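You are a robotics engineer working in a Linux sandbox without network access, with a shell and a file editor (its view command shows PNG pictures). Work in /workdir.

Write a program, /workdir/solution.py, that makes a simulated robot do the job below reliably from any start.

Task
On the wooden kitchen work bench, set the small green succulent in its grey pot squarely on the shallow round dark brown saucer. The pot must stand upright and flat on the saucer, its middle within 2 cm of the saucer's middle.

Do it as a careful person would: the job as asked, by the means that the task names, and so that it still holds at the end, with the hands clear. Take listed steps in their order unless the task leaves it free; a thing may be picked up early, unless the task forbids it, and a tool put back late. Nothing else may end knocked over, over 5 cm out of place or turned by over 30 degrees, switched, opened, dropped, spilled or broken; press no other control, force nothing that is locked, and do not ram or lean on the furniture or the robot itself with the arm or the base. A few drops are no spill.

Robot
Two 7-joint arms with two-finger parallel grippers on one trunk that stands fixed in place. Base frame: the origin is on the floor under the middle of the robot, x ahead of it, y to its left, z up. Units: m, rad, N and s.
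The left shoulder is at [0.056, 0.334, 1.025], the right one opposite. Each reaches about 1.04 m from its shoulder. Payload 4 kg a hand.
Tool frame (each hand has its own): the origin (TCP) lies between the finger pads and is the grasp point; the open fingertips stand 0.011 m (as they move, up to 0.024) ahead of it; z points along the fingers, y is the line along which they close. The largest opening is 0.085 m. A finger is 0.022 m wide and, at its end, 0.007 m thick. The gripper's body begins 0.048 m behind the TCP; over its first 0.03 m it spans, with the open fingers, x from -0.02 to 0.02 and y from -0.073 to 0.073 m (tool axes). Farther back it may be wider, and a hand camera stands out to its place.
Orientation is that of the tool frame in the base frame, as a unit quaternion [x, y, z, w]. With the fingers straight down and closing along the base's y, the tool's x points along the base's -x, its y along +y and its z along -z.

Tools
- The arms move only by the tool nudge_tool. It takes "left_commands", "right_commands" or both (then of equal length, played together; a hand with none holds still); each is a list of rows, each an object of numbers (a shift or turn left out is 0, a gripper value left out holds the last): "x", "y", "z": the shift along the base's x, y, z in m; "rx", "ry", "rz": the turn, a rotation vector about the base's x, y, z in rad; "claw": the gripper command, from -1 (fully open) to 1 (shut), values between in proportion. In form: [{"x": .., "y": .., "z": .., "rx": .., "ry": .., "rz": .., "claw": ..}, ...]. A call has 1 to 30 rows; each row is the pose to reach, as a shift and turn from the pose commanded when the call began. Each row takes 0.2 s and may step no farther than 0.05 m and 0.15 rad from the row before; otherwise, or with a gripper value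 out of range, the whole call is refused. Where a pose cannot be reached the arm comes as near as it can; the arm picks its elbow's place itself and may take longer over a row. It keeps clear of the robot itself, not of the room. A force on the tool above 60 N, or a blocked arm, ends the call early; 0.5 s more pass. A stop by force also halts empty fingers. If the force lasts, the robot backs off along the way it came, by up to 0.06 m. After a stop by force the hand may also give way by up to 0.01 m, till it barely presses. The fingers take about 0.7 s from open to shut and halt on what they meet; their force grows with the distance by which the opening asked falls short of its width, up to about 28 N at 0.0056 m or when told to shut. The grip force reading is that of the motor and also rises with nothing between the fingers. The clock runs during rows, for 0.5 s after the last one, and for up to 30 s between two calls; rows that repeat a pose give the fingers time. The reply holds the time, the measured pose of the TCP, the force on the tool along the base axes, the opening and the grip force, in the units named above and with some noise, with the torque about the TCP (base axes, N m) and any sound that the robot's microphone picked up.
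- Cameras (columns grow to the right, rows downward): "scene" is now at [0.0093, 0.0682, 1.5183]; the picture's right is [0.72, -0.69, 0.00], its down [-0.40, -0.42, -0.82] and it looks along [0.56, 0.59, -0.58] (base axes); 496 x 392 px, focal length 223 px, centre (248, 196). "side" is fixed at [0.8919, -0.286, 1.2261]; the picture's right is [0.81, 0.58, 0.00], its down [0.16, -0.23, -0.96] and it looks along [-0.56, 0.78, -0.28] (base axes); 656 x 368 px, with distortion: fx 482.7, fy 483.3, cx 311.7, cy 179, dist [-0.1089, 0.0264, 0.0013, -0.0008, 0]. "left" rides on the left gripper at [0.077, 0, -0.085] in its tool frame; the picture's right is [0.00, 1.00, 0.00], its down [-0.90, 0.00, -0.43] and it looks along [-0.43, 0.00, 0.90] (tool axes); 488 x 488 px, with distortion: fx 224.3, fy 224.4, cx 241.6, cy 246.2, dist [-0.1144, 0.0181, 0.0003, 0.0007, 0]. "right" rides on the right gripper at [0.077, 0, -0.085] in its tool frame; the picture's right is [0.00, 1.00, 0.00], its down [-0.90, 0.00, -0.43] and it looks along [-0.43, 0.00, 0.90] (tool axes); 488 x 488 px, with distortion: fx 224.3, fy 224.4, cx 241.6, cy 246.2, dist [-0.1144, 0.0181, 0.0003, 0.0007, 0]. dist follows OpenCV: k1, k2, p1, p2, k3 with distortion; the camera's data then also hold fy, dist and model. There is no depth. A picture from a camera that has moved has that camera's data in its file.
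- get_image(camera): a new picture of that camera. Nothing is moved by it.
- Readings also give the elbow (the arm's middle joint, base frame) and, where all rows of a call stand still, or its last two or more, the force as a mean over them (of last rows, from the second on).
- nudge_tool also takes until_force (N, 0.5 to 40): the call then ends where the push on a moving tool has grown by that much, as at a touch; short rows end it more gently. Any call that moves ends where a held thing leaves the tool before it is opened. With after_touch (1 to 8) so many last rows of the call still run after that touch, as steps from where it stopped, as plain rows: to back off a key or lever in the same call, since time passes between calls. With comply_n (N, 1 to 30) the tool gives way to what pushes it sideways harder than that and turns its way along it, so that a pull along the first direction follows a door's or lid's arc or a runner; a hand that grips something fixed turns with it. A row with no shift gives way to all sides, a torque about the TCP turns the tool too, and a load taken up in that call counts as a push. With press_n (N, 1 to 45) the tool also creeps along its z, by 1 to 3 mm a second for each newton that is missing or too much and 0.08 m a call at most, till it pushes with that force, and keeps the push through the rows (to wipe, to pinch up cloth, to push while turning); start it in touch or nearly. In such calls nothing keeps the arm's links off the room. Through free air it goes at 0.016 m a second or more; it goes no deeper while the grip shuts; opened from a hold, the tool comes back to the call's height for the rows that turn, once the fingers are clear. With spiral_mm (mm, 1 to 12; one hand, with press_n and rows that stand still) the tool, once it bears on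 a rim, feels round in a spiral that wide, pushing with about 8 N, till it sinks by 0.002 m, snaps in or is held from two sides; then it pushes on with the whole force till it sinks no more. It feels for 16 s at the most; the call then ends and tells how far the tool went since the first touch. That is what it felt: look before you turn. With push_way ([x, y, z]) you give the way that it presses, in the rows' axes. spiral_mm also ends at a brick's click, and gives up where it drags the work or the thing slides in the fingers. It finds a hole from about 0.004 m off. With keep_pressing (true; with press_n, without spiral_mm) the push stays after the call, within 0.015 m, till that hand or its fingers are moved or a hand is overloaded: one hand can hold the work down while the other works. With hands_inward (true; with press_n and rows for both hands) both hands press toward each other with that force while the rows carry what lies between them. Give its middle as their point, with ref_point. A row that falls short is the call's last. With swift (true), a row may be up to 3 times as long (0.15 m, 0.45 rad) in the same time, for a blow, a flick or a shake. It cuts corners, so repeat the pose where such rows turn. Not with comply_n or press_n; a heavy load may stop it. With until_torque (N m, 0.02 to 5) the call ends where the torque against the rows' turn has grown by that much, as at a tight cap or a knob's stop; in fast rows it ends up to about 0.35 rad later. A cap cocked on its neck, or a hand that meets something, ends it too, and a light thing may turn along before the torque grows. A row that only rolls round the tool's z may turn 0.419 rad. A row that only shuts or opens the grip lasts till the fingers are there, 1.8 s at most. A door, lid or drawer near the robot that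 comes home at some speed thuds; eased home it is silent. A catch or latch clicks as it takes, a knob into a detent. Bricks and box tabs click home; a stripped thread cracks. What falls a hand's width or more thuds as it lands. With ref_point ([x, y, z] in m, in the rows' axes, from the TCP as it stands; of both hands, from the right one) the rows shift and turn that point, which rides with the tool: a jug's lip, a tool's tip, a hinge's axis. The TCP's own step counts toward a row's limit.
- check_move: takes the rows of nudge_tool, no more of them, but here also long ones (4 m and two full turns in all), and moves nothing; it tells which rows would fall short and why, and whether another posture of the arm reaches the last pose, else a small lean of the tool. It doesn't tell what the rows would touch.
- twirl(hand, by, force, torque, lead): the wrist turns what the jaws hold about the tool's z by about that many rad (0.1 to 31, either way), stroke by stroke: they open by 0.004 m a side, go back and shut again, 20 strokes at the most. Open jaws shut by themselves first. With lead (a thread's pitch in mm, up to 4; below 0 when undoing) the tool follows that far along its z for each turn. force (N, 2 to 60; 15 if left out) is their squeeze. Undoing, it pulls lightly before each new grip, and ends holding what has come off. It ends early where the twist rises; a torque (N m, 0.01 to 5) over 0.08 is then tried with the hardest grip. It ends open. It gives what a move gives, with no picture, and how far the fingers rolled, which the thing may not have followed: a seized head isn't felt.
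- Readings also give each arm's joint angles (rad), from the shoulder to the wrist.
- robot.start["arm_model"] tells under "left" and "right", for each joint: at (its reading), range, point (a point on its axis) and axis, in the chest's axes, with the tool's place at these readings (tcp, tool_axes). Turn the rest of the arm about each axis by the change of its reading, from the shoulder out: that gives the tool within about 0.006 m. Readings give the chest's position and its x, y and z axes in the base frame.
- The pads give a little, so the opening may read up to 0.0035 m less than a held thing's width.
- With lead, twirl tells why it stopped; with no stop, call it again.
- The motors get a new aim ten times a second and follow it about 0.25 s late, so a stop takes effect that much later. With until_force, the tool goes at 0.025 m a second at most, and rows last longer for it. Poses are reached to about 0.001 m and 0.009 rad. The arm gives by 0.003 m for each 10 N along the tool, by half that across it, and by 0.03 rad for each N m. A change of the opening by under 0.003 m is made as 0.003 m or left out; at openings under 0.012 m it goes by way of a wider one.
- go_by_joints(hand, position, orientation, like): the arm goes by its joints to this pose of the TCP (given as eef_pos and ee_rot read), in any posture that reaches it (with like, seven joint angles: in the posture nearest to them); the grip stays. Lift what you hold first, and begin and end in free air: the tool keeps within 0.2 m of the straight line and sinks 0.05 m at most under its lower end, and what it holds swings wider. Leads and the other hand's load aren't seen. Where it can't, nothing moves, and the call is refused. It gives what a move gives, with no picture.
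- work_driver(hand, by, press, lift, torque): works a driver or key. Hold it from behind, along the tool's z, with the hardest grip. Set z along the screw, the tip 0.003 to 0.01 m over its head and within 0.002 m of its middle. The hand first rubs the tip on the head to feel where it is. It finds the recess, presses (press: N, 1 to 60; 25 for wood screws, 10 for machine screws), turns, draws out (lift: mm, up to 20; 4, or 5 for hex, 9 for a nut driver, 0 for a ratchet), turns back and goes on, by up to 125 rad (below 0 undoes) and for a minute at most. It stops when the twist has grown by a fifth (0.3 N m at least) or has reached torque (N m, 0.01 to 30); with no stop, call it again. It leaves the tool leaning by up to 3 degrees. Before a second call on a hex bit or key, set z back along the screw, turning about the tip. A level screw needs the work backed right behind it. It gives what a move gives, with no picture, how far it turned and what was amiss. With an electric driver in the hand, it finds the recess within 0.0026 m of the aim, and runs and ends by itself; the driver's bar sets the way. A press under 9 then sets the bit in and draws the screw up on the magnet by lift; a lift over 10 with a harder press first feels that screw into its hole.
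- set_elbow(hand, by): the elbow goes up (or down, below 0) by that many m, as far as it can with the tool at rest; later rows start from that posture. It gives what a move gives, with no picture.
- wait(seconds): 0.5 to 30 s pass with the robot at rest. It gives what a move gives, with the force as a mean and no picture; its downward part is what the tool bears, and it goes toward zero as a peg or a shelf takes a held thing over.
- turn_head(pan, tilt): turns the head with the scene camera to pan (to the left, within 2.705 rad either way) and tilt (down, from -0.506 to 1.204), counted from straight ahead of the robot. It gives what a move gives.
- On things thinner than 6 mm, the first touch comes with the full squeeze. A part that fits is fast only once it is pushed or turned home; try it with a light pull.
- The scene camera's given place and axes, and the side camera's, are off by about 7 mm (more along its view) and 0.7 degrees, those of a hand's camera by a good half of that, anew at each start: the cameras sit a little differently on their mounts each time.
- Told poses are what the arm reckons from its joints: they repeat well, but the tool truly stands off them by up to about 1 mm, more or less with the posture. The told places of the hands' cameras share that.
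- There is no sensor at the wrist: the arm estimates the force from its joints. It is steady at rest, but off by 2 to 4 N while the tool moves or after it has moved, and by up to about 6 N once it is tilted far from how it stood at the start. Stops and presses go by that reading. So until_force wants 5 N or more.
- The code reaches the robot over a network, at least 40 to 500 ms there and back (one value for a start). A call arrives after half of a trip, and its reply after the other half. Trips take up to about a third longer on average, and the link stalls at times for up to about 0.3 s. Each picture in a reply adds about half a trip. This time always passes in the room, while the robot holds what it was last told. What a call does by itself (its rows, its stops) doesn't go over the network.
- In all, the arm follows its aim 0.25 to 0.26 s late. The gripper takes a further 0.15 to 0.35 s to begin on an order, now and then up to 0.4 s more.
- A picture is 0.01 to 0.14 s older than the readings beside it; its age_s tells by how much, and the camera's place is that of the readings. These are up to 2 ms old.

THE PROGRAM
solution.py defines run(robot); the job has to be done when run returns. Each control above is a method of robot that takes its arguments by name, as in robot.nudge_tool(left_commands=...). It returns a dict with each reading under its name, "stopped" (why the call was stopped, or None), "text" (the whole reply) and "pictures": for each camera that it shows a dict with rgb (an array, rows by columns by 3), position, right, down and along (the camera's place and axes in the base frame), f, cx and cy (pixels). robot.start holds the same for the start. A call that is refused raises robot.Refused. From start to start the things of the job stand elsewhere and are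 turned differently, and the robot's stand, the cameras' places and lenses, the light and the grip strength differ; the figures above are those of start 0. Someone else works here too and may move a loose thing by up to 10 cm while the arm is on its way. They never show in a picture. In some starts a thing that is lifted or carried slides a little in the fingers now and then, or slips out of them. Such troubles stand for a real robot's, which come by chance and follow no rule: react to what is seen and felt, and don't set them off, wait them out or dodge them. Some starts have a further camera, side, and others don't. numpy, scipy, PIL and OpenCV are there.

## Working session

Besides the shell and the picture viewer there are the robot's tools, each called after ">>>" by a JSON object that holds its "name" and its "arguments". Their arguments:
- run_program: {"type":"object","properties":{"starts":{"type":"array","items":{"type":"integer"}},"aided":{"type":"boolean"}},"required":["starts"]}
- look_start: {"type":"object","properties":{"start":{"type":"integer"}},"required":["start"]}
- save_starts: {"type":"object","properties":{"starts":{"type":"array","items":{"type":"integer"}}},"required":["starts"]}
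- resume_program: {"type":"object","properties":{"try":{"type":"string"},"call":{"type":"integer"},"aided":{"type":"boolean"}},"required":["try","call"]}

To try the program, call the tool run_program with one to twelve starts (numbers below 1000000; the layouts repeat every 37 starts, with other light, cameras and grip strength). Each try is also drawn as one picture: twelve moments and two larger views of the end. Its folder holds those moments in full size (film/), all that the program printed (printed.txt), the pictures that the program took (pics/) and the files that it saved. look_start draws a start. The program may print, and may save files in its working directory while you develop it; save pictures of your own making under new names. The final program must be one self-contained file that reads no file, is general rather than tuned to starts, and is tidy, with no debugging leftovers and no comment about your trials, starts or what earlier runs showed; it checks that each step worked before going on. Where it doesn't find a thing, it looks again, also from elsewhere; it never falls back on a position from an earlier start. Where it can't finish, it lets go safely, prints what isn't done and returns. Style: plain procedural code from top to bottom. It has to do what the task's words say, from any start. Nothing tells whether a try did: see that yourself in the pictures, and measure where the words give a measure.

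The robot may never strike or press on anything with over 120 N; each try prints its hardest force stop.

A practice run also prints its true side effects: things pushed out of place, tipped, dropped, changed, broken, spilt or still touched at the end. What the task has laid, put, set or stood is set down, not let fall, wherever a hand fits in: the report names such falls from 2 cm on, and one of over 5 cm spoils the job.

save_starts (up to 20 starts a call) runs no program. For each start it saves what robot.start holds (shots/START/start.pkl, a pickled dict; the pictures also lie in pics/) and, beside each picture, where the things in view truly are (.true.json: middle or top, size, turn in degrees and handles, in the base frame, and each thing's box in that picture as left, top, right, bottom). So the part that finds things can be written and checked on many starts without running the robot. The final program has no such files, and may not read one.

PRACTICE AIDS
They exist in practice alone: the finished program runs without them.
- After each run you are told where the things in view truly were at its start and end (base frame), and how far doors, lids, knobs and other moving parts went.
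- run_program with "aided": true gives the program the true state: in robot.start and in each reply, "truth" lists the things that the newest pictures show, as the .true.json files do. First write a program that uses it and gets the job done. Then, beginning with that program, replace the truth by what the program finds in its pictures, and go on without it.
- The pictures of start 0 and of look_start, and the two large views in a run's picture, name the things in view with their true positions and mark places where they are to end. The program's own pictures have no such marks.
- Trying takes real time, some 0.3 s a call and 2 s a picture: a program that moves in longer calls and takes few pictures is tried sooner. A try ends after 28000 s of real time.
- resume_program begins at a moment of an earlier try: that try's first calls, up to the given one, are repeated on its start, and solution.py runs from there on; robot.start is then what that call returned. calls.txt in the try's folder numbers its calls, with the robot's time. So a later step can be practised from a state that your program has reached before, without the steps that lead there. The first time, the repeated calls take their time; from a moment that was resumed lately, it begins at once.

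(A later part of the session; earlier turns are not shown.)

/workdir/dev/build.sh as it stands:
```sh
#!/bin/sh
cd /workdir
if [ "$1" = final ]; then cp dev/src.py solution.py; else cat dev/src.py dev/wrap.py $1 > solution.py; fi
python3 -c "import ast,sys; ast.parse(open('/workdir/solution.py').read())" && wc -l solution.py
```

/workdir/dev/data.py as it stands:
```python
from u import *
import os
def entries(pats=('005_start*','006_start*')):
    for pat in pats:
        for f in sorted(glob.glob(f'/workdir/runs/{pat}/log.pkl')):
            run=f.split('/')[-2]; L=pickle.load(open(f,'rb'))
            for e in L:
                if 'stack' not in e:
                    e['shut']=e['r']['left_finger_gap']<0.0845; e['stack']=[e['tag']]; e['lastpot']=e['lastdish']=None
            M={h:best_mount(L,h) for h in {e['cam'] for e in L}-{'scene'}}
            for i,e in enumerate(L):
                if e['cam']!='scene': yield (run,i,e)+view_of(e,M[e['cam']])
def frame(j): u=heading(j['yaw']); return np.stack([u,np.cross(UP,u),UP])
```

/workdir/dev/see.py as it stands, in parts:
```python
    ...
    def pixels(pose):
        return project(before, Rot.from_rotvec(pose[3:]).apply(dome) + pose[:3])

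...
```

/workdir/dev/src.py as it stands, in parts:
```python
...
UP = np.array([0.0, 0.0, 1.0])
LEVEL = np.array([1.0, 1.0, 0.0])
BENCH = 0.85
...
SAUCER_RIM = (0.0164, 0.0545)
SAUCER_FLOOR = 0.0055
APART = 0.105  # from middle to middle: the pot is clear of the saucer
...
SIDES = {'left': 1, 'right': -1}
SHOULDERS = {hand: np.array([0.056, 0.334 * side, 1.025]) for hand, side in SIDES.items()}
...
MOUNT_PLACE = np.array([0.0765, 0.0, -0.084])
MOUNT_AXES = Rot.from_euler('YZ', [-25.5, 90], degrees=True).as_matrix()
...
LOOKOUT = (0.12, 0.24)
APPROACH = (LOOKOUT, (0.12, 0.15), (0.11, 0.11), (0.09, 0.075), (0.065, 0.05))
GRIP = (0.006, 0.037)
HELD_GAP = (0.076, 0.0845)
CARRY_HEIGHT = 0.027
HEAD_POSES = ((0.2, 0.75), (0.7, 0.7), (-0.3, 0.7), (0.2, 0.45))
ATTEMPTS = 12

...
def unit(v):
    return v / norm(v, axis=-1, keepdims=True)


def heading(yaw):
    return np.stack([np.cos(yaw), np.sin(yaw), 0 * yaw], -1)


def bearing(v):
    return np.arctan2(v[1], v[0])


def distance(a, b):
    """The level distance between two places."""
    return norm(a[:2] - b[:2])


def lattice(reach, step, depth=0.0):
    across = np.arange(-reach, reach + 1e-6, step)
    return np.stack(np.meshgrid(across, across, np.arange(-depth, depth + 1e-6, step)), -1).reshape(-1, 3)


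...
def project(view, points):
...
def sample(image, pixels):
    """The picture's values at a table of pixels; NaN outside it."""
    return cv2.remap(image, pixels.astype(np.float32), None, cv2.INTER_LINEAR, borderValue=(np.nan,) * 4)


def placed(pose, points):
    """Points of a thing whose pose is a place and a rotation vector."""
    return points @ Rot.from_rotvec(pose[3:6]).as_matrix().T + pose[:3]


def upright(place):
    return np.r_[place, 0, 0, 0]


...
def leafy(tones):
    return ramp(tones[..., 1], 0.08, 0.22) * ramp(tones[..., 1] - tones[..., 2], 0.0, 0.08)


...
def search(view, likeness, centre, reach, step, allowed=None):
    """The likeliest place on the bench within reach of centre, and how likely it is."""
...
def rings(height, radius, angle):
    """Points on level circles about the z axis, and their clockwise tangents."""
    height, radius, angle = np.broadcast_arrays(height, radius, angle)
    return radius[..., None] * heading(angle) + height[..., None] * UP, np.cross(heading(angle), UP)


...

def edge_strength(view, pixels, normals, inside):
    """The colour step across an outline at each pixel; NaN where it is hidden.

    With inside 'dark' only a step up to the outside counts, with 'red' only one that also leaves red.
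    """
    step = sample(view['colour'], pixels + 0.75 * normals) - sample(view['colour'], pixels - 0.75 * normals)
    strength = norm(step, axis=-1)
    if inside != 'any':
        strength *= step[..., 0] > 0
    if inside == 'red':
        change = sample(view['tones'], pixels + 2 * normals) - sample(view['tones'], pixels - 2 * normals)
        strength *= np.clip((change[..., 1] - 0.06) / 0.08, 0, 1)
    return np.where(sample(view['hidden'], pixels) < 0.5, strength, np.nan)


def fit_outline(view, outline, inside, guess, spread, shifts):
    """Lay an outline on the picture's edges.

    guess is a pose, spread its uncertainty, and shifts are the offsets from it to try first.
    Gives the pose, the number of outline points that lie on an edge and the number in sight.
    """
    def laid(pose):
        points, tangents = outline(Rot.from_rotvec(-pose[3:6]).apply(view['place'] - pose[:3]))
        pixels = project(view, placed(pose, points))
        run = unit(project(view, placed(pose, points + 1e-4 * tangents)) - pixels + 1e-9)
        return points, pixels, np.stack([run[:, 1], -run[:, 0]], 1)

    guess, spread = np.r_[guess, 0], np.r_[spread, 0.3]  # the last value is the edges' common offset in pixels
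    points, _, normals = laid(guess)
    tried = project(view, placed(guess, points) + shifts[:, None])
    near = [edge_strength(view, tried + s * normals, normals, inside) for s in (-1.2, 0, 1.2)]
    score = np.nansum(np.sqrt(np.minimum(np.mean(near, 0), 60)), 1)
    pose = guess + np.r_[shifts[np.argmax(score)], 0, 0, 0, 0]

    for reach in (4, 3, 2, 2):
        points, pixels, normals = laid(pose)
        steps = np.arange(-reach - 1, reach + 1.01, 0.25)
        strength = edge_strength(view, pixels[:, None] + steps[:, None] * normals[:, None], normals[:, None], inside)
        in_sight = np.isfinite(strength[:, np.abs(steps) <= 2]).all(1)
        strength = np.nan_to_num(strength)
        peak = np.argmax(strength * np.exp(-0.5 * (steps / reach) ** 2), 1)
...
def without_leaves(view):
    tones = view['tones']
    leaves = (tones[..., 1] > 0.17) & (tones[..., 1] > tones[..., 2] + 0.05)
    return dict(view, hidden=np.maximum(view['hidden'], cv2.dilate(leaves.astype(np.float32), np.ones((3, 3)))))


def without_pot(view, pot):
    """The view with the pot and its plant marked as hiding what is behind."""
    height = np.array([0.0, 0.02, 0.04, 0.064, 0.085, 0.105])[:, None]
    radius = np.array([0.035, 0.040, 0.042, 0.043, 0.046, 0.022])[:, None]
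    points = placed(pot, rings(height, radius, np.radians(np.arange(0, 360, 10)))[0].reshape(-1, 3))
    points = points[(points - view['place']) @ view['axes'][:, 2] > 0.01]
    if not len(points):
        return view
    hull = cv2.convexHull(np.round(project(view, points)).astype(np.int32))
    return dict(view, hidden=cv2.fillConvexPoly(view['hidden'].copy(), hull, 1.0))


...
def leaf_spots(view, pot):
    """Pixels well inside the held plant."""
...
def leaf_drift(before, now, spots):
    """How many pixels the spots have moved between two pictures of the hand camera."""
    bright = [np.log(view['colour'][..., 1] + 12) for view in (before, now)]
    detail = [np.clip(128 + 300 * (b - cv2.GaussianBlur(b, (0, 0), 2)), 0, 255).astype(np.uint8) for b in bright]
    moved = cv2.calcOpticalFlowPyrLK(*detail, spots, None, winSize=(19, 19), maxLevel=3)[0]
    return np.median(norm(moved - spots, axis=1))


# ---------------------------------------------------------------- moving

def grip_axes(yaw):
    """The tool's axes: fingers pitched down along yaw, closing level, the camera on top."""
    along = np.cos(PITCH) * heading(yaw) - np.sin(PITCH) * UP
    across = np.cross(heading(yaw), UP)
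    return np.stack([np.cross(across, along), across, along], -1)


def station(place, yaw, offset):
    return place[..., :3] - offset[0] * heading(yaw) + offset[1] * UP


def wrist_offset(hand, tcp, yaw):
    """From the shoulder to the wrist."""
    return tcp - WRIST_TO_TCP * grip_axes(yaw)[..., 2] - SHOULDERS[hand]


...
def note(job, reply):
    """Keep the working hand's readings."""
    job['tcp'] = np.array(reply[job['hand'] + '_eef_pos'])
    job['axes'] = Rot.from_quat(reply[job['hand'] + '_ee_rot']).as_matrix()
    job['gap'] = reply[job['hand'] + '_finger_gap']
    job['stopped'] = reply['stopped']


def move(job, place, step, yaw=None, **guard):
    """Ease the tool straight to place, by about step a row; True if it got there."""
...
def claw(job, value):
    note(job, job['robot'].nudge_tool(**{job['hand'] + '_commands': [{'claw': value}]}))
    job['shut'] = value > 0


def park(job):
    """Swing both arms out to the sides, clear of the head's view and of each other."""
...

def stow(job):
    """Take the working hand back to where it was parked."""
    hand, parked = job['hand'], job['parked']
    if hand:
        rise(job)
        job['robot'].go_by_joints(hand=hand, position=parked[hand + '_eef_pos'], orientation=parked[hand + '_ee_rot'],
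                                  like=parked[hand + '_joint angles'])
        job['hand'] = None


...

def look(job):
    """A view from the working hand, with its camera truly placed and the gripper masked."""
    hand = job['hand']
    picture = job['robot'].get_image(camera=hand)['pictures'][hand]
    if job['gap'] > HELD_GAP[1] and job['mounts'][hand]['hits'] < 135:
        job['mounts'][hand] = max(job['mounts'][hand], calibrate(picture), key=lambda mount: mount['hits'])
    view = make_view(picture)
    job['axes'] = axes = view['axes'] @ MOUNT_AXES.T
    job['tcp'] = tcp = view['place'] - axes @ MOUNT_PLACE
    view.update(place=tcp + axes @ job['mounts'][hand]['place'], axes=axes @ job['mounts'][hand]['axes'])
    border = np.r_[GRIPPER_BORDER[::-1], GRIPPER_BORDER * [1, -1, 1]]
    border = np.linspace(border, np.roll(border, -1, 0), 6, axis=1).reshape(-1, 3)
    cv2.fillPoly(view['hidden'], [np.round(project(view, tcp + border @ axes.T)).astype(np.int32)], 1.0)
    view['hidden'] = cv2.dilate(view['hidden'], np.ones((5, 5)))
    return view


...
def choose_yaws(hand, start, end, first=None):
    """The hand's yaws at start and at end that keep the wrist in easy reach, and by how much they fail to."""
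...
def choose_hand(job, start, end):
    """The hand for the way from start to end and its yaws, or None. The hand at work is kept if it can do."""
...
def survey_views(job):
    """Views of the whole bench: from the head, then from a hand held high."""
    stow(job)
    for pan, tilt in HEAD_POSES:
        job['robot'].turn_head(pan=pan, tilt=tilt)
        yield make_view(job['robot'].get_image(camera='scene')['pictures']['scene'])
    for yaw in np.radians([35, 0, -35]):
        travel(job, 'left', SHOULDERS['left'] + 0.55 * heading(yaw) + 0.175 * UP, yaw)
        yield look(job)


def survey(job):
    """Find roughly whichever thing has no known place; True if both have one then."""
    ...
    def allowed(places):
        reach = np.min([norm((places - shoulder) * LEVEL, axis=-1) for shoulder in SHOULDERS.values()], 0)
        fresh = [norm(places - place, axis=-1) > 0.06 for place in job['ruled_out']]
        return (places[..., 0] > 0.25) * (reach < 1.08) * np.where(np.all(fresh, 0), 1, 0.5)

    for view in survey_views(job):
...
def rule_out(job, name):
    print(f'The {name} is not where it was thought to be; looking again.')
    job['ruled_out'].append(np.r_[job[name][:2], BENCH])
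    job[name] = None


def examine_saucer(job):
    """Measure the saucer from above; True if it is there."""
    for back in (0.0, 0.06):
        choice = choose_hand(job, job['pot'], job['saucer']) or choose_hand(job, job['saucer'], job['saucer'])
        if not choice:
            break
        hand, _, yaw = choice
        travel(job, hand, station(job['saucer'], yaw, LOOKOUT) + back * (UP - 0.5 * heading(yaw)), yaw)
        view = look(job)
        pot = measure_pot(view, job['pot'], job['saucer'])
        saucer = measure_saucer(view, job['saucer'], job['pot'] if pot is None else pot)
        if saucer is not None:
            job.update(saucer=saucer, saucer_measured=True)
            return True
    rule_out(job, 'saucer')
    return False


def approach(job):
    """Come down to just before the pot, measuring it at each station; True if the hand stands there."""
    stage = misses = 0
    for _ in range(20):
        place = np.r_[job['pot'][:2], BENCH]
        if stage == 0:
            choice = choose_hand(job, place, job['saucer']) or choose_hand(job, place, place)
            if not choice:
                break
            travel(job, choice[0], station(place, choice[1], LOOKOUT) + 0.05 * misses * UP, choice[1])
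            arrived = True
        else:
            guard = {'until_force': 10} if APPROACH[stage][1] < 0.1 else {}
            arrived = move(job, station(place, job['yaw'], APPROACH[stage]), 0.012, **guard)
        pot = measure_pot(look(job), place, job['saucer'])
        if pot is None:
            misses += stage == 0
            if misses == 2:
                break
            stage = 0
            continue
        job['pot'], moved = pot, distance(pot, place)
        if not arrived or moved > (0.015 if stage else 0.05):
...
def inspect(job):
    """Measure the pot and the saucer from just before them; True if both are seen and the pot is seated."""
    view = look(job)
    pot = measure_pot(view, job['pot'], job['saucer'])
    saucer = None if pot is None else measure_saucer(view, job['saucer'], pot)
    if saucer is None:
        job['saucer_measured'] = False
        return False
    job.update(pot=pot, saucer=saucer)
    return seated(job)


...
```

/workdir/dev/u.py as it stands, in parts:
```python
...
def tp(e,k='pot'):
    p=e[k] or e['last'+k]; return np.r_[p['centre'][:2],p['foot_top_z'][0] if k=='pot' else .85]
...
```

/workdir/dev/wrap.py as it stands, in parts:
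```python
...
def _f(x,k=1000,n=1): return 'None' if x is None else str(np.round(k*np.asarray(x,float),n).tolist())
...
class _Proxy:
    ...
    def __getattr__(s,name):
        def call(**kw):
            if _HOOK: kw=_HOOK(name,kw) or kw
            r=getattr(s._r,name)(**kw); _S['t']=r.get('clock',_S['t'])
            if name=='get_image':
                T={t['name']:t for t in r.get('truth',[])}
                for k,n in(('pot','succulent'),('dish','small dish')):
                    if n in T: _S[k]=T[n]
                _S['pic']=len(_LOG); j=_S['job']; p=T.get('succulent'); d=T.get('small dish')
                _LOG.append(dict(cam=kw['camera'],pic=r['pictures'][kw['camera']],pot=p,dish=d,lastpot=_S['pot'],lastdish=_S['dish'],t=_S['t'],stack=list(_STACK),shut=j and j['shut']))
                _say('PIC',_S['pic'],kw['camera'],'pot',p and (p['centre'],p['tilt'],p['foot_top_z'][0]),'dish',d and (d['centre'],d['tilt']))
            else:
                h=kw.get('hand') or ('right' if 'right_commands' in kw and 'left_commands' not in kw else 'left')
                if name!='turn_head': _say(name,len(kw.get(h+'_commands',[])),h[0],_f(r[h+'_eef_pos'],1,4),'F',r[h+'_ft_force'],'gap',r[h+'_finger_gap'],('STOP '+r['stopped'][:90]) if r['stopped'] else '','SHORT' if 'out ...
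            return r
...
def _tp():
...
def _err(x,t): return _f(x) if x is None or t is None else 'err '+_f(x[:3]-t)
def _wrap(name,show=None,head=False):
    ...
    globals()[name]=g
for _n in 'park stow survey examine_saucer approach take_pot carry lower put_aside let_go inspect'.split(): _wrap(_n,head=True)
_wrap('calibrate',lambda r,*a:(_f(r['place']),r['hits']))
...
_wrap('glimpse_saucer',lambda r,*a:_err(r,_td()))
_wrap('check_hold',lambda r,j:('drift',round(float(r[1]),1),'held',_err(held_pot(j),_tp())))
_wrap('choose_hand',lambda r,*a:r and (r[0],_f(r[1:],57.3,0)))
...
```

```bash
cd /workdir && python3 - <<'E'
import re
s=open('dev/src.py').read()
a=s.index('def edge_strength'); b=s.index('def fit_outline')
s=s[:a]+'''def edge_strength(view, pixels, normals, inside):
    """The step across an outline at each pixel; NaN where it is hidden.

    inside is 'any', 'dark' or 'red'. The step out of red is taken in hue alone, so that shadows don't count.
    """
    image = view['tones' if inside == 'red' else 'colour']
    step = sample(image, pixels + 0.75 * normals) - sample(image, pixels - 0.75 * normals)
    strength = 250 * np.maximum(step[..., 1], 0) if inside == 'red' else norm(step, axis=-1)
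    if inside == 'dark':
        strength *= step[..., 0] > 0
    return np.where(sample(view['hidden'], pixels) < 0.5, strength, np.nan)


'''+s[b:]
s=s.replace("score = np.nansum(np.sqrt(np.minimum(np.mean(near, 0), 60)), 1)\n","score = np.nansum(np.sqrt(np.minimum(np.mean(near, 0), 60)), 1) - norm(shifts / spread[:3], axis=1)\n")
open('dev/src.py','w').write(s)
E
cat > /tmp/c.py <<'E'
import sys; sys.path.insert(0,'/workdir/dev')
from data import *
rng=np.random.default_rng(0); ref=None; TP=[]; FP=[]
def area(v,pot):
    m=without_pot(dict(v,hidden=0*v['hidden']),pot)['hidden']; return (leafy(v['tones'])*m).sum()
for run,i,e,v,j in entries():
    if not e['pot']: continue
    P=tp(e); B=frame(j)
    if e['shut']:
        if e['stack'][-1] in('shut','take_pot'): ref=(v,leaf_spots(v,upright(P)),B@(P-j['tcp']),area(v,upright(P)),j['axes'].T@(P-j['tcp'])); continue
        if ref is None: continue
        d=1e3*(B@(P-j['tcp'])-ref[2]); dr=leaf_drift(ref[0],v,ref[1]); exp=upright(j['tcp']+j['axes']@ref[4]); a=area(v,exp)/ref[3]
        line=''
        if e['dish'] and distance(P,tp(e,'dish'))<0.01:
            T=tp(e,'dish'); w=without_pot(v,exp)
            for ins in('dark','red'):
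                p,h,n=fit_outline(w,saucer_outline,ins,upright(T+[.002,-.001,0]),[.003,.003,5e-4,1e-3,1e-3,1e-6],lattice(.012,.001)); line+=f' | {ins} {1e3*(B@(p[:3]-T))[:2]} {h}/{n}'
        if dr>1.5 or abs(a-1)>.05 or line: print(run,i,'slid',d,e['pot']['tilt'],f'drift {dr:.1f} area {a:.2f}',line)
    elif i%2:
        for k in range(3):
            near=P+(np.r_[rng.uniform(-.05,.05,2),0] if k==0 else 0.33*heading(rng.uniform(0,6.28)))
            pl,sc=search(v,pot_likeness,near,.16,.004)
            if sc<.2 and k: continue
            p,h,n=fit_outline(without_leaves(v),pot_outline,'any',upright(pl),[0.01,0.01,5e-4,1e-3,1e-3,1e-6],lattice(.024,.0015))
            (TP if distance(p,P)<.012 else FP).append((round(float(sc),2),round(h/max(n,1),2),h,n,round(1e3*distance(p,P)),run,i,k))
TP.sort(key=lambda t:t[0]+t[1]); FP.sort(key=lambda t:-t[0]-t[1]); print(len(TP),len(FP)); print(*TP[:12],sep='\n'); print(); print(*FP[:10],sep='\n')
E
python3 /tmp/c.py
```

```text
005_start0 8 slid [ 0.01  0.32 -0.47] 1 drift 0.6 area 1.03  | dark [0.93 1.15] 33/33 | red [ 0.03 -0.29] 27/33
005_start0 9 slid [-0.48 -0.04 -0.22] 0 drift 0.7 area 1.03  | dark [1.05 1.14] 28/28 | red [ 0.2  -0.21] 25/27
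005_start0 11 slid [-0.3   0.24  0.57] 0 drift 0.6 area 1.02  | dark [1.26 0.72] 29/29 | red [ 1.88 -2.73] 12/32
005_start1 8 slid [ 0.46  0.19 -0.73] 0 drift 0.6 area 1.01  | dark [ 1.69 -0.06] 34/34 | red [0.89 1.37] 22/33
005_start1 9 slid [ 0.29  0.35 -0.57] 0 drift 0.7 area 1.01  | dark [ 1.37 -0.25] 36/36 | red [0.64 1.34] 29/33
005_start1 11 slid [-0.01 -0.04 -0.8 ] 0 drift 0.7 area 1.01  | dark [ 1.81 -0.38] 32/32 | red [0.69 1.14] 20/29
005_start13 8 slid [-0.51  0.59 -0.42] 0 drift 0.5 area 1.00  | dark [0.12 0.66] 42/42 | red [0.54 0.5 ] 42/42
005_start13 9 slid [-0.84  0.36  0.36] 0 drift 0.5 area 1.00  | dark [0.33 0.47] 42/42 | red [0.73 0.25] 42/43
005_start13 11 slid [-0.76  0.49 -0.61] 0 drift 0.4 area 1.00  | dark [0.49 0.52] 32/32 | red [16.85  2.55] 19/21
005_start17 7 slid [ 12.7    1.3  -30.09] 0 drift 18.6 area 0.53 
005_start17 8 slid [ 12.44   1.33 -29.78] 0 drift 18.6 area 0.53 
005_start17 9 slid [ 12.63   1.51 -29.96] 0 drift 19.9 area 0.53 
005_start17 10 slid [ 12.92   1.15 -29.69] 0 drift 17.0 area 0.53 
005_start17 11 slid [ 17.8    1.08 -35.4 ] 8 drift 15.1 area 0.53 
005_start17 13 slid [ 17.82   1.29 -35.62] 8 drift 16.3 area 0.53 
005_start18 9 slid [ 0.09 -0.59 -0.19] 0 drift 0.9 area 1.00  | dark [ 2.22 -0.91] 31/32 | red [1.45 0.59] 22/32
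005_start18 10 slid [ 0.17  0.07 -0.12] 0 drift 0.9 area 1.00  | dark [ 2.09 -0.51] 30/31 | red [1.28 1.06] 22/34
005_start18 12 slid [ 0.55  0.06 -0.62] 0 drift 0.7 area 1.00  | dark [ 1.59 -1.02] 34/36 | red [0.66 0.44] 28/35
005_start3 6 slid [  0.97   0.02 -21.08] 0 drift 18.8 area 0.73 
005_start3 7 slid [  1.43   0.41 -21.07] 0 drift 13.2 area 0.72 
005_start3 8 slid [  1.42   0.18 -21.14] 0 drift 13.2 area 0.73 
005_start3 9 slid [  1.27  -0.75 -25.45] 3 drift 14.0 area 0.69 
005_start3 10 slid [  1.91   0.19 -25.81] 3 drift 20.9 area 0.67 
005_start3 11 slid [  2.31   0.15 -26.01] 3 drift 18.7 area 0.67 
005_start3 13 slid [  1.33  -0.38 -25.82] 3 drift 17.4 area 0.67 
005_start9 8 slid [-0.17 -0.55 -0.48] 0 drift 0.6 area 1.01  | dark [2.09 0.27] 34/34 | red [2.53 0.16] 34/34
005_start9 9 slid [-0.22 -0.69  0.4 ] 0 drift 0.6 area 1.01  | dark [2.09 0.24] 34/34 | red [2.43 0.12] 35/35
005_start9 11 slid [-0.18 -1.13 -0.19] 0 drift 0.9 area 1.00  | dark [1.73 0.78] 31/31 | red [1.96 0.6 ] 29/31
006_start0 9 slid [  2.86  -0.42 -27.85] 0 drift 15.9 area 0.60 
006_start0 23 slid [ 0.41  1.53 -0.29] 0 drift 1.2 area 0.97  | dark [-0.5  -0.36] 8/8 | red [0.32 0.97] 8/9
006_start0 35 slid [-0.56  0.59 -0.02] 0 drift 0.4 area 1.00  | dark [0.13 0.16] 18/18 | red [0.09 0.85] 14/20
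006_start0 47 slid [ 0.22  0.48 -0.32] 0 drift 0.5 area 1.00  | dark [-0.24  0.23] 7/7 | red [1.6 3. ] 8/9
006_start12 21 slid [  0.98   0.35 -26.47] 0 drift 16.0 area 0.63 
006_start12 31 slid [ 0.45  0.08 -0.07] 0 drift 0.3 area 1.00  | dark [2.09 0.79] 0/0 | red [0.62 2.05] 2/2
006_start12 43 slid [ 0.56 -0.65 -0.6 ] 0 drift 0.3 area 1.00  | dark [2.09 0.8 ] 0/0 | red [2.09 0.8 ] 0/0
006_start12 53 slid [ -1.43  -0.24 -26.67] 0 drift 23.6 area 0.65 
006_start12 64 slid [-0.41  0.14 -0.66] 1 drift 0.3 area 1.00  | dark [-0.74  0.09] 6/6 | red [1.1 3.2] 5/8
006_start13 12 slid [ 0.07 -0.61 -0.95] 1 drift 0.5 area 1.00  | dark [0.16 0.43] 22/22 | red [0.56 0.41] 22/23
006_start3 10 slid [-0.9   0.27 -1.04] 0 drift 3.9 area 1.01 
006_start3 11 slid [-0.18  0.31 -1.32] 1 drift 3.8 area 1.01 
006_start3 12 slid [-0.35  0.07 -0.82] 1 drift 3.8 area 1.01 
006_start3 13 slid [-0.57 -0.74 -1.13] 1 drift 3.7 area 1.02  | dark [ 0.76 -0.08] 9/9 | red [1.19 0.09] 8/8
006_start3 23 slid [-1.55 -0.09 -2.02] 1 drift 6.8 area 1.01 
006_start3 33 slid [-0.68  0.64 -0.49] 0 drift 0.2 area 1.01  | dark [ 1.19 -0.34] 9/9 | red [1.2  0.26] 8/8
006_start3 44 slid [-0.58  0.2  -0.73] 0 drift 0.2 area 1.01  | dark [ 0.81 -0.38] 7/7 | red [ 1.16 -0.05] 7/7
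006_start3 45 slid [ 0.51 -0.53 -0.7 ] 1 drift 0.2 area 1.01  | dark [ 0.73 -0.04] 11/11 | red [ 1.35 -0.09] 10/10
006_start3 46 slid [ 0.25  0.33 -0.27] 0 drift 0.3 area 1.01  | dark [0.77 0.06] 7/7 | red [1.37 0.08] 6/6
62 26
(0.22, 0.41, 7, 17, 7, '006_start12', 1, 0)
(0.84, 0.41, 37, 90, 9, '005_start18', 13, 0)
(0.45, 0.86, 42, 49, 1, '005_start18', 5, 0)
(0.68, 0.66, 56, 85, 2, '005_start18', 3, 0)
(0.82, 0.56, 54, 97, 7, '005_start0', 13, 0)
(0.61, 0.77, 77, 100, 1, '006_start0', 41, 0)
(0.81, 0.59, 49, 83, 4, '006_start3', 47, 0)
(0.79, 0.64, 58, 90, 1, '005_start13', 3, 0)
(0.96, 0.51, 45, 89, 4, '006_start12', 11, 0)
(0.9, 0.58, 58, 100, 3, '006_start12', 65, 0)
(0.75, 0.75, 77, 102, 1, '005_start0', 3, 0)
(0.66, 0.85, 84, 99, 1, '006_start0', 29, 0)

(0.98, 0.36, 36, 99, 22, '006_start12', 3, 0)
(0.43, 0.5, 52, 105, 207, '005_start0', 13, 2)
(0.46, 0.45, 30, 67, 369, '006_start0', 25, 2)
(0.46, 0.45, 46, 103, 296, '006_start0', 39, 1)
(0.44, 0.39, 33, 84, 353, '006_start0', 37, 1)
(0.45, 0.37, 31, 84, 418, '006_start0', 11, 2)
(0.37, 0.45, 44, 97, 457, '006_start12', 3, 1)
(0.32, 0.49, 38, 77, 434, '006_start12', 33, 2)
(0.53, 0.24, 25, 105, 294, '006_start0', 13, 2)
(0.39, 0.34, 35, 102, 350, '006_start12', 47, 2)
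```

```bash
cd /workdir && python3 - <<'E'
s=open('dev/src.py').read()
def cut(a,b,new):
    global s
    i=s.index(a); j=s.index(b,i); s=s[:i]+new+s[j:]
cut('def without_pot','# ---------------------------------------------------------------- moving','''def pot_mask(view, pot):
    """Where the pot and its plant show in the picture."""
    height = np.array([0.0, 0.02, 0.04, 0.064, 0.085, 0.105])[:, None]
    radius = np.array([0.035, 0.040, 0.042, 0.043, 0.046, 0.022])[:, None]
    points = placed(pot, rings(height, radius, np.radians(np.arange(0, 360, 10)))[0].reshape(-1, 3))
    points = points[(points - view['place']) @ view['axes'][:, 2] > 0.01]
    mask = np.zeros_like(view['hidden'])
    if len(points):
        cv2.fillConvexPoly(mask, cv2.convexHull(np.round(project(view, points)).astype(np.int32)), 1.0)
    return mask


def without_pot(view, pot):
    return dict(view, hidden=np.maximum(view['hidden'], pot_mask(view, pot)))


def measure_pot(view, near, saucer):
    """The pose of the standing pot's foot, or None. On the saucer it is raised and may lean."""
    place, score = search(view, pot_likeness, near, 0.16, 0.004)
    view = without_leaves(view)
    fits = [fit_outline(view, pot_outline, 'any', upright(place), [0.01, 0.01, 5e-4, 1e-3, 1e-3, 1e-6],
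                        lattice(0.024, 0.0015))]
    place = fits[0][0][:3]
    if distance(place, saucer) < APART:
        outward = np.cross(UP, unit((place - saucer) * LEVEL))
        fits = fits if distance(place, saucer) > APART - 0.02 else []
        fits += [fit_outline(view, pot_outline, 'any', np.r_[place[:2], BENCH + height, lean * outward],
                             [0.01, 0.01, 0.003, 0.07, 0.07, 1e-6], lattice(0.018, 0.0015))
                 for height, lean in ((SAUCER_FLOOR, 0), (0.011, -0.15), (0.018, 0), (0.011, 0.3))]
    pose, hits, in_sight = max(fits, key=lambda fit: fit[1] + 8 * (fit is fits[0]))
    return pose if score + hits / max(in_sight, 45) > 1.1 else None


def fit_saucer(view, place, inside, spread):
    pose, hits, in_sight = fit_outline(view, saucer_outline, inside, upright(place),
                                       [spread, spread, 5e-4, 1e-3, 1e-3, 1e-6], lattice(0.012, 0.001))
    return np.r_[pose[:2], BENCH], hits, in_sight


def measure_saucer(view, near, pot):
    """The saucer's place, where a good part of its rim shows, or None."""
    view = without_pot(view, pot)
    place, hits, in_sight = fit_saucer(view, near, 'red', 0.01)
    if hits < max(50, 0.7 * in_sight):
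        place, score = search(view, saucer_likeness, near, 0.132, 0.004)
        place, hits, in_sight = fit_saucer(view, place, 'red', 0.01) if score > 0.5 else (None, 0, 0)
    return place if hits >= max(50, 0.7 * in_sight) else None


def glimpse_saucer(view, near, pot):
    """The saucer's place from the bits of rim that show beside the pot held over it, or None."""
    place, hits, in_sight = fit_saucer(without_pot(view, pot), near, 'dark', 0.002)
    return place if hits >= max(8, 0.7 * in_sight) else None


def plant_patch(view, pot):
    """The area and the middle of the green that shows where the held plant should be, in pixels."""
    moments = cv2.moments(leafy(view['tones']) * cv2.dilate(pot_mask(view, pot), np.ones((21, 21))))
    area = moments['m00'] + 1
    return area, np.array([moments['m10'], moments['m01']]) / area


''')
cut('def stow','def look','''def go_by_joints(job, hand, position, orientation, like):
    try:
        return job['robot'].go_by_joints(hand=hand, position=list(position), orientation=list(orientation), like=like)
    except job['robot'].Refused as refusal:
        print(f'The {hand} arm cannot go there: {refusal}')
        return None


def rise(job):
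    """Take the empty hand up and back from whatever it is near."""
    climb = BENCH + LOOKOUT[1] - job['tcp'][2]
    if climb > 0.01:
        move(job, job['tcp'] + climb * (UP - 0.25 * heading(job['yaw'])), 0.02)


def stow(job):
    """Take the working hand back to where it was parked."""
    hand = job['hand']
    if hand:
        rise(job)
        go_by_joints(job, hand, *[job['parked'][hand + key] for key in ('_eef_pos', '_ee_rot', '_joint angles')])
        job['hand'] = None


def travel(job, hand, place, yaw):
    """Bring an empty hand to a place high over the bench; True if it is there."""
    if hand == job['hand']:
        rise(job)
        if move(job, place, 0.025, yaw):
            return True
    else:
        stow(job)
    elbow_up = [-SIDES[hand] * bearing(wrist_offset(hand, place, yaw)), 0.5, 0, 1.7, 0, -0.5, 0]
    reply = go_by_joints(job, hand, place, Rot.from_matrix(grip_axes(yaw)).as_quat(), elbow_up)
    if reply:
        job.update(hand=hand, yaw=yaw)
        note(job, reply)
    return bool(reply) and norm(place - job['tcp']) < 0.02


''')
s=s.replace('''    note(job, job['robot'].nudge_tool(**{job['hand'] + '_commands': [{'claw': value}]}))
    job['shut'] = value > 0
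''','''    note(job, job['robot'].nudge_tool(**{job['hand'] + '_commands': [{'claw': value}]}))
''')
s=s.replace('''        travel(job, 'left', SHOULDERS['left'] + 0.55 * heading(yaw) + 0.175 * UP, yaw)
        yield look(job)
''','''        if travel(job, 'left', SHOULDERS['left'] + 0.55 * heading(yaw) + 0.175 * UP, yaw):
            yield look(job)
''')
s=s.replace('''        fresh = [norm(places - place, axis=-1) > 0.06 for place in job['ruled_out']]
        return (places[..., 0] > 0.25) * (reach < 1.08) * np.where(np.all(fresh, 0), 1, 0.5)
''','''        failures = sum(norm(places - place, axis=-1) < 0.06 for place in job['ruled_out'])
        return (places[..., 0] > 0.25) * (reach < 1.08) * 0.8 ** failures
''')
s=s.replace("CARRY_HEIGHT = 0.027\n","CARRY_HEIGHT = 0.027\nPEEK = 0.008  # held this far beyond the saucer's middle, the pot lets the rim show\n")
i=s.index('def examine_saucer')
s=s[:i]+'''def examine_saucer(job):
    """Measure the saucer from above; True if it is there."""
    choice = choose_hand(job, job['pot'], job['saucer']) or choose_hand(job, job['saucer'], job['saucer'])
    for higher in (0.0, 0.06) if choice else ():
        hand, _, yaw = choice
        if travel(job, hand, station(job['saucer'], yaw, LOOKOUT) + higher * UP, yaw):
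            view = look(job)
            pot = measure_pot(view, job['pot'], job['saucer'])
            saucer = measure_saucer(view, job['saucer'], job['pot'] if pot is None else pot)
            if saucer is not None:
                job.update(saucer=saucer, saucer_measured=True)
                return True
    rule_out(job, 'saucer')
    return False


def approach(job):
    """Come down to just before the pot, measuring it at each station; True if the hand stands there."""
    stage = misses = 0
    for _ in range(20):
        place = np.r_[job['pot'][:2], BENCH]
        if stage == 0:
            choice = choose_hand(job, place, job['saucer']) or choose_hand(job, place, place)
            if not choice or misses == 2:
                break
            hand, yaw, _ = choice
            arrived = travel(job, hand, station(place, yaw, LOOKOUT) + 0.06 * misses * UP, yaw)
        else:
            guard = {'until_force': 10} if APPROACH[stage][1] < 0.1 else {}
            arrived = move(job, station(place, job['yaw'], APPROACH[stage]), 0.012, **guard)
        pot = measure_pot(look(job), place, job['saucer']) if arrived else None
        if pot is None:
            stage, misses = 0, misses + (stage == 0)
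            continue
        job['pot'] = pot
        if distance(pot, place) > (0.03 if stage else 0.06):
            stage = 0
        elif stage < len(APPROACH) - 1:
            stage += 1
        elif distance(pot, place) < 0.004:
            return True
    rule_out(job, 'pot')
    return False


def take_pot(job):
    """Slide the fingers round the pot and shut them; True if they hold it."""
    pot, ahead = job['pot'].copy(), heading(job['yaw'])
    grip = placed(pot, GRIP[1] * UP) - GRIP[0] * ahead
    if move(job, grip, 0.005, until_force=12):
        claw(job, 1)
    if not HELD_GAP[0] < job['gap'] < HELD_GAP[1]:
        print('The fingers did not get hold of the pot.')
        return False
    view = look(job)
    pot[:3] += (job['tcp'] - grip) * LEVEL
    fit, hits, _ = fit_outline(without_leaves(view), pot_outline, 'any', pot, [0.005, 0.005, 5e-4, 1e-3, 1e-3, 1e-6],
                               np.outer(np.arange(-0.006, 0.012, 0.0005), ahead))
    if hits >= 25:
        pot[:3] += (fit[:3] - pot[:3]) @ ahead * ahead
    back = Rot.from_matrix(job['axes']).inv()
    job['hold'] = {'foot': back.apply(pot[:3] - job['tcp']), 'turn': back * Rot.from_rotvec(pot[3:]),
                   'plant': plant_patch(view, pot), 'sink': 0.0}
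    return True


def held_pot(job):
    """The pot's pose, if it sits in the fingers as it was taken."""
    turn = Rot.from_matrix(job['axes'])
    return np.r_[job['tcp'] + turn.apply(job['hold']['foot']), (turn * job['hold']['turn']).as_rotvec()]


def carry_to(job, place, height, step, yaw=None, **guard):
    """Move the held pot's foot to that height over a place on the bench."""
    return move(job, job['tcp'] + np.r_[place[:2], BENCH + height] - held_pot(job)[:3], step, yaw, **guard)


def holds_fast(job, view):
    """Whether the plant shows as it did when it was taken. If it looks smaller, note how far it has sunk."""
    (area, middle), (first_area, first_middle) = plant_patch(view, held_pot(job)), job['hold']['plant']
    if abs(area / first_area - 1) < 0.07 and norm(middle - first_middle) < 10 and job['gap'] > HELD_GAP[0]:
        return True
    print('The pot has slid in the fingers.')
    job['hold']['sink'] = max(0.0, 0.07 * (1 - area / first_area))
    return False


def carry(job):
    """Carry the pot low, a short leg at a time, till it hangs over the saucer's middle; True if it does."""
    going = carry_to(job, held_pot(job), CARRY_HEIGHT, 0.005)
    for _ in range(24):
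        view = look(job)
        pot = held_pot(job)
        if not (holds_fast(job, view) and going) or norm(pot[3:5]) > np.radians(6):
            return False
        beyond = PEEK * heading(job['yaw'])
        if distance(pot, job['saucer'] + beyond) < 0.004:
            saucer = glimpse_saucer(view, job['saucer'], pot)
            if saucer is None and job['doubts'] < 2:
                print('The saucer does not show under the pot.')
                job.update(saucer_measured=False, doubts=job['doubts'] + 1)
                return False
            job['saucer'] = job['saucer'] if saucer is None else saucer
            if distance(pot, job['saucer'] + beyond) < 0.004:
                return carry_to(job, job['saucer'], CARRY_HEIGHT, 0.004)
        elif distance(pot, job['saucer']) < 0.2:
            saucer = measure_saucer(view, job['saucer'], pot)
            job['saucer'] = job['saucer'] if saucer is None else saucer
        way = distance(pot, job['saucer'])
        yaw = choose_yaws(job['hand'], np.r_[pot[:2], BENCH], job['saucer'], job['yaw'])[1] if way > 0.02 else job['yaw']
        rest = job['saucer'] + PEEK * heading(yaw) - pot[:3]
        share = min(1, np.clip(way - APART, 0.037, 0.1) / norm(rest[:2]))
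        going = carry_to(job, pot[:3] + share * rest, CARRY_HEIGHT, 0.008, job['yaw'] + share * (yaw - job['yaw']))
    return False


def lower(job):
    """Lower the pot till it bears on something; the height of its foot then."""
    carry_to(job, held_pot(job), -0.005, 0.002, until_force=6)
    return held_pot(job)[2] - BENCH


def seat(job):
    """Lower the pot into the saucer; True if it came down as far as it should."""
    height = lower(job)
    if height > SAUCER_FLOOR + 0.007 and not holds_fast(job, look(job)):
        height -= job['hold']['sink']
    if height > SAUCER_FLOOR + 0.007:
        print('The pot touched too early.')
        job['saucer_measured'] = False
    return job['saucer_measured'] or height <= SAUCER_FLOOR + 0.007


def put_aside(job):
    """Stand the pot down on something flat, to be taken anew: in the saucer's middle or clear of it."""
    pot, sink = held_pot(job), job['hold']['sink']
    way, clear = distance(pot, job['saucer']), APART if job['saucer_measured'] else 0.2
    centred = job['saucer_measured'] and way < 0.012
    if way < clear and not centred and sink < SAUCER_RIM[0] + 0.003:
        home = (job['home'] - job['saucer']) * LEVEL
        carry_to(job, pot, CARRY_HEIGHT + sink, 0.005)
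        carry_to(job, job['saucer'] + unit(home) * min(norm(home), clear + 0.01), CARRY_HEIGHT + sink, 0.007)
    if job['gap'] > HELD_GAP[0] - 0.01:
        lower(job)
    if way < APART and sink > 0.005:
        job['saucer_measured'] = False


def let_go(job):
    """Open the fingers and draw them back, level."""
    job.update(pot=upright(np.r_[(job['tcp'] + GRIP[0] * heading(job['yaw']))[:2], BENCH]), hold=None)
    claw(job, -1)
    move(job, job['tcp'] - 0.06 * heading(job['yaw']), 0.006)


def inspect(job):
    """Measure both things from just before them; True if the pot stands flat in the saucer's middle."""
    view = look(job)
    pot = measure_pot(view, job['pot'], job['saucer'])
    saucer = None if pot is None else measure_saucer(view, job['saucer'], pot)
    if saucer is None:
        job['saucer_measured'] = False
        return False
    job.update(pot=pot, saucer=saucer)
    offset, lean = distance(pot, saucer), np.degrees(norm(pot[3:5]))
    print(f"The pot stands {1000 * offset:.1f} mm from the saucer's middle and leans by {lean:.1f} degrees.")
    return offset < 0.006 and lean < 2.2


def do_job(job):
    """Gives None when the job is done, else what is amiss."""
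    park(job)
    for _ in range(ATTEMPTS):
        if job['pot'] is None or job['saucer'] is None:
            job['saucer_measured'] &= job['saucer'] is not None
            if not survey(job):
                return 'the pot was not found' if job['pot'] is None else 'the saucer was not found'
        if not ((job['saucer_measured'] or examine_saucer(job)) and approach(job)):
            continue
        if distance(job['pot'], job['saucer']) > APART or job['home'] is None:
            job['home'] = job['pot'][:3]
        elif inspect(job):
            return None
        delivered = take_pot(job) and carry(job) and seat(job)
        if job['hold'] and not delivered:
            put_aside(job)
        let_go(job)
        if delivered and inspect(job):
            return None
    return 'the pot does not stand flat in the middle of the saucer'


def run(robot):
    nominal = {'place': MOUNT_PLACE, 'axes': MOUNT_AXES, 'hits': 90}
    job = {'robot': robot, 'hand': None, 'hold': None, 'mounts': dict.fromkeys(SIDES, nominal), 'pot': None,
           'saucer': None, 'home': None, 'saucer_measured': False, 'doubts': 0, 'ruled_out': []}
    try:
        amiss = do_job(job)
    except robot.Refused as refusal:
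        amiss = f'a move was refused ({refusal})'
    if job['hold']:
        put_aside(job)
        let_go(job)
    if job['hand']:
        rise(job)
    print(f'Not done: {amiss}.' if amiss else 'Done: the pot stands flat in the middle of the saucer.')
'''
s=s.replace('''        job['saucer_measured'] = False
    return job['saucer_measured'] or height <= SAUCER_FLOOR + 0.007
''','''        job['saucer_measured'] = False
        return False
    return True
''')
open('dev/src.py','w').write(s)
w=open('dev/wrap.py').read()
w=w.replace("shut=j and j['shut']","shut=bool(j and j.get('gap',1)<0.0845)")
w=w.replace("take_pot carry lower","take_pot carry seat lower")
w=w.replace("""_wrap('check_hold',lambda r,j:('drift',round(float(r[1]),1),'held',_err(held_pot(j),_tp())))""",
"""def _hf(r,j,v):
    (a,m),(a0,m0)=plant_patch(v,held_pot(j)),j['hold']['plant']
    return r,'area',round(a/a0,2),'mid',_f(m-m0,1),'held',_err(held_pot(j),_tp())
_wrap('holds_fast',_hf)""")
open('dev/wrap.py','w').write(w)
E
dev/build.sh
```

```text
801 solution.py
```

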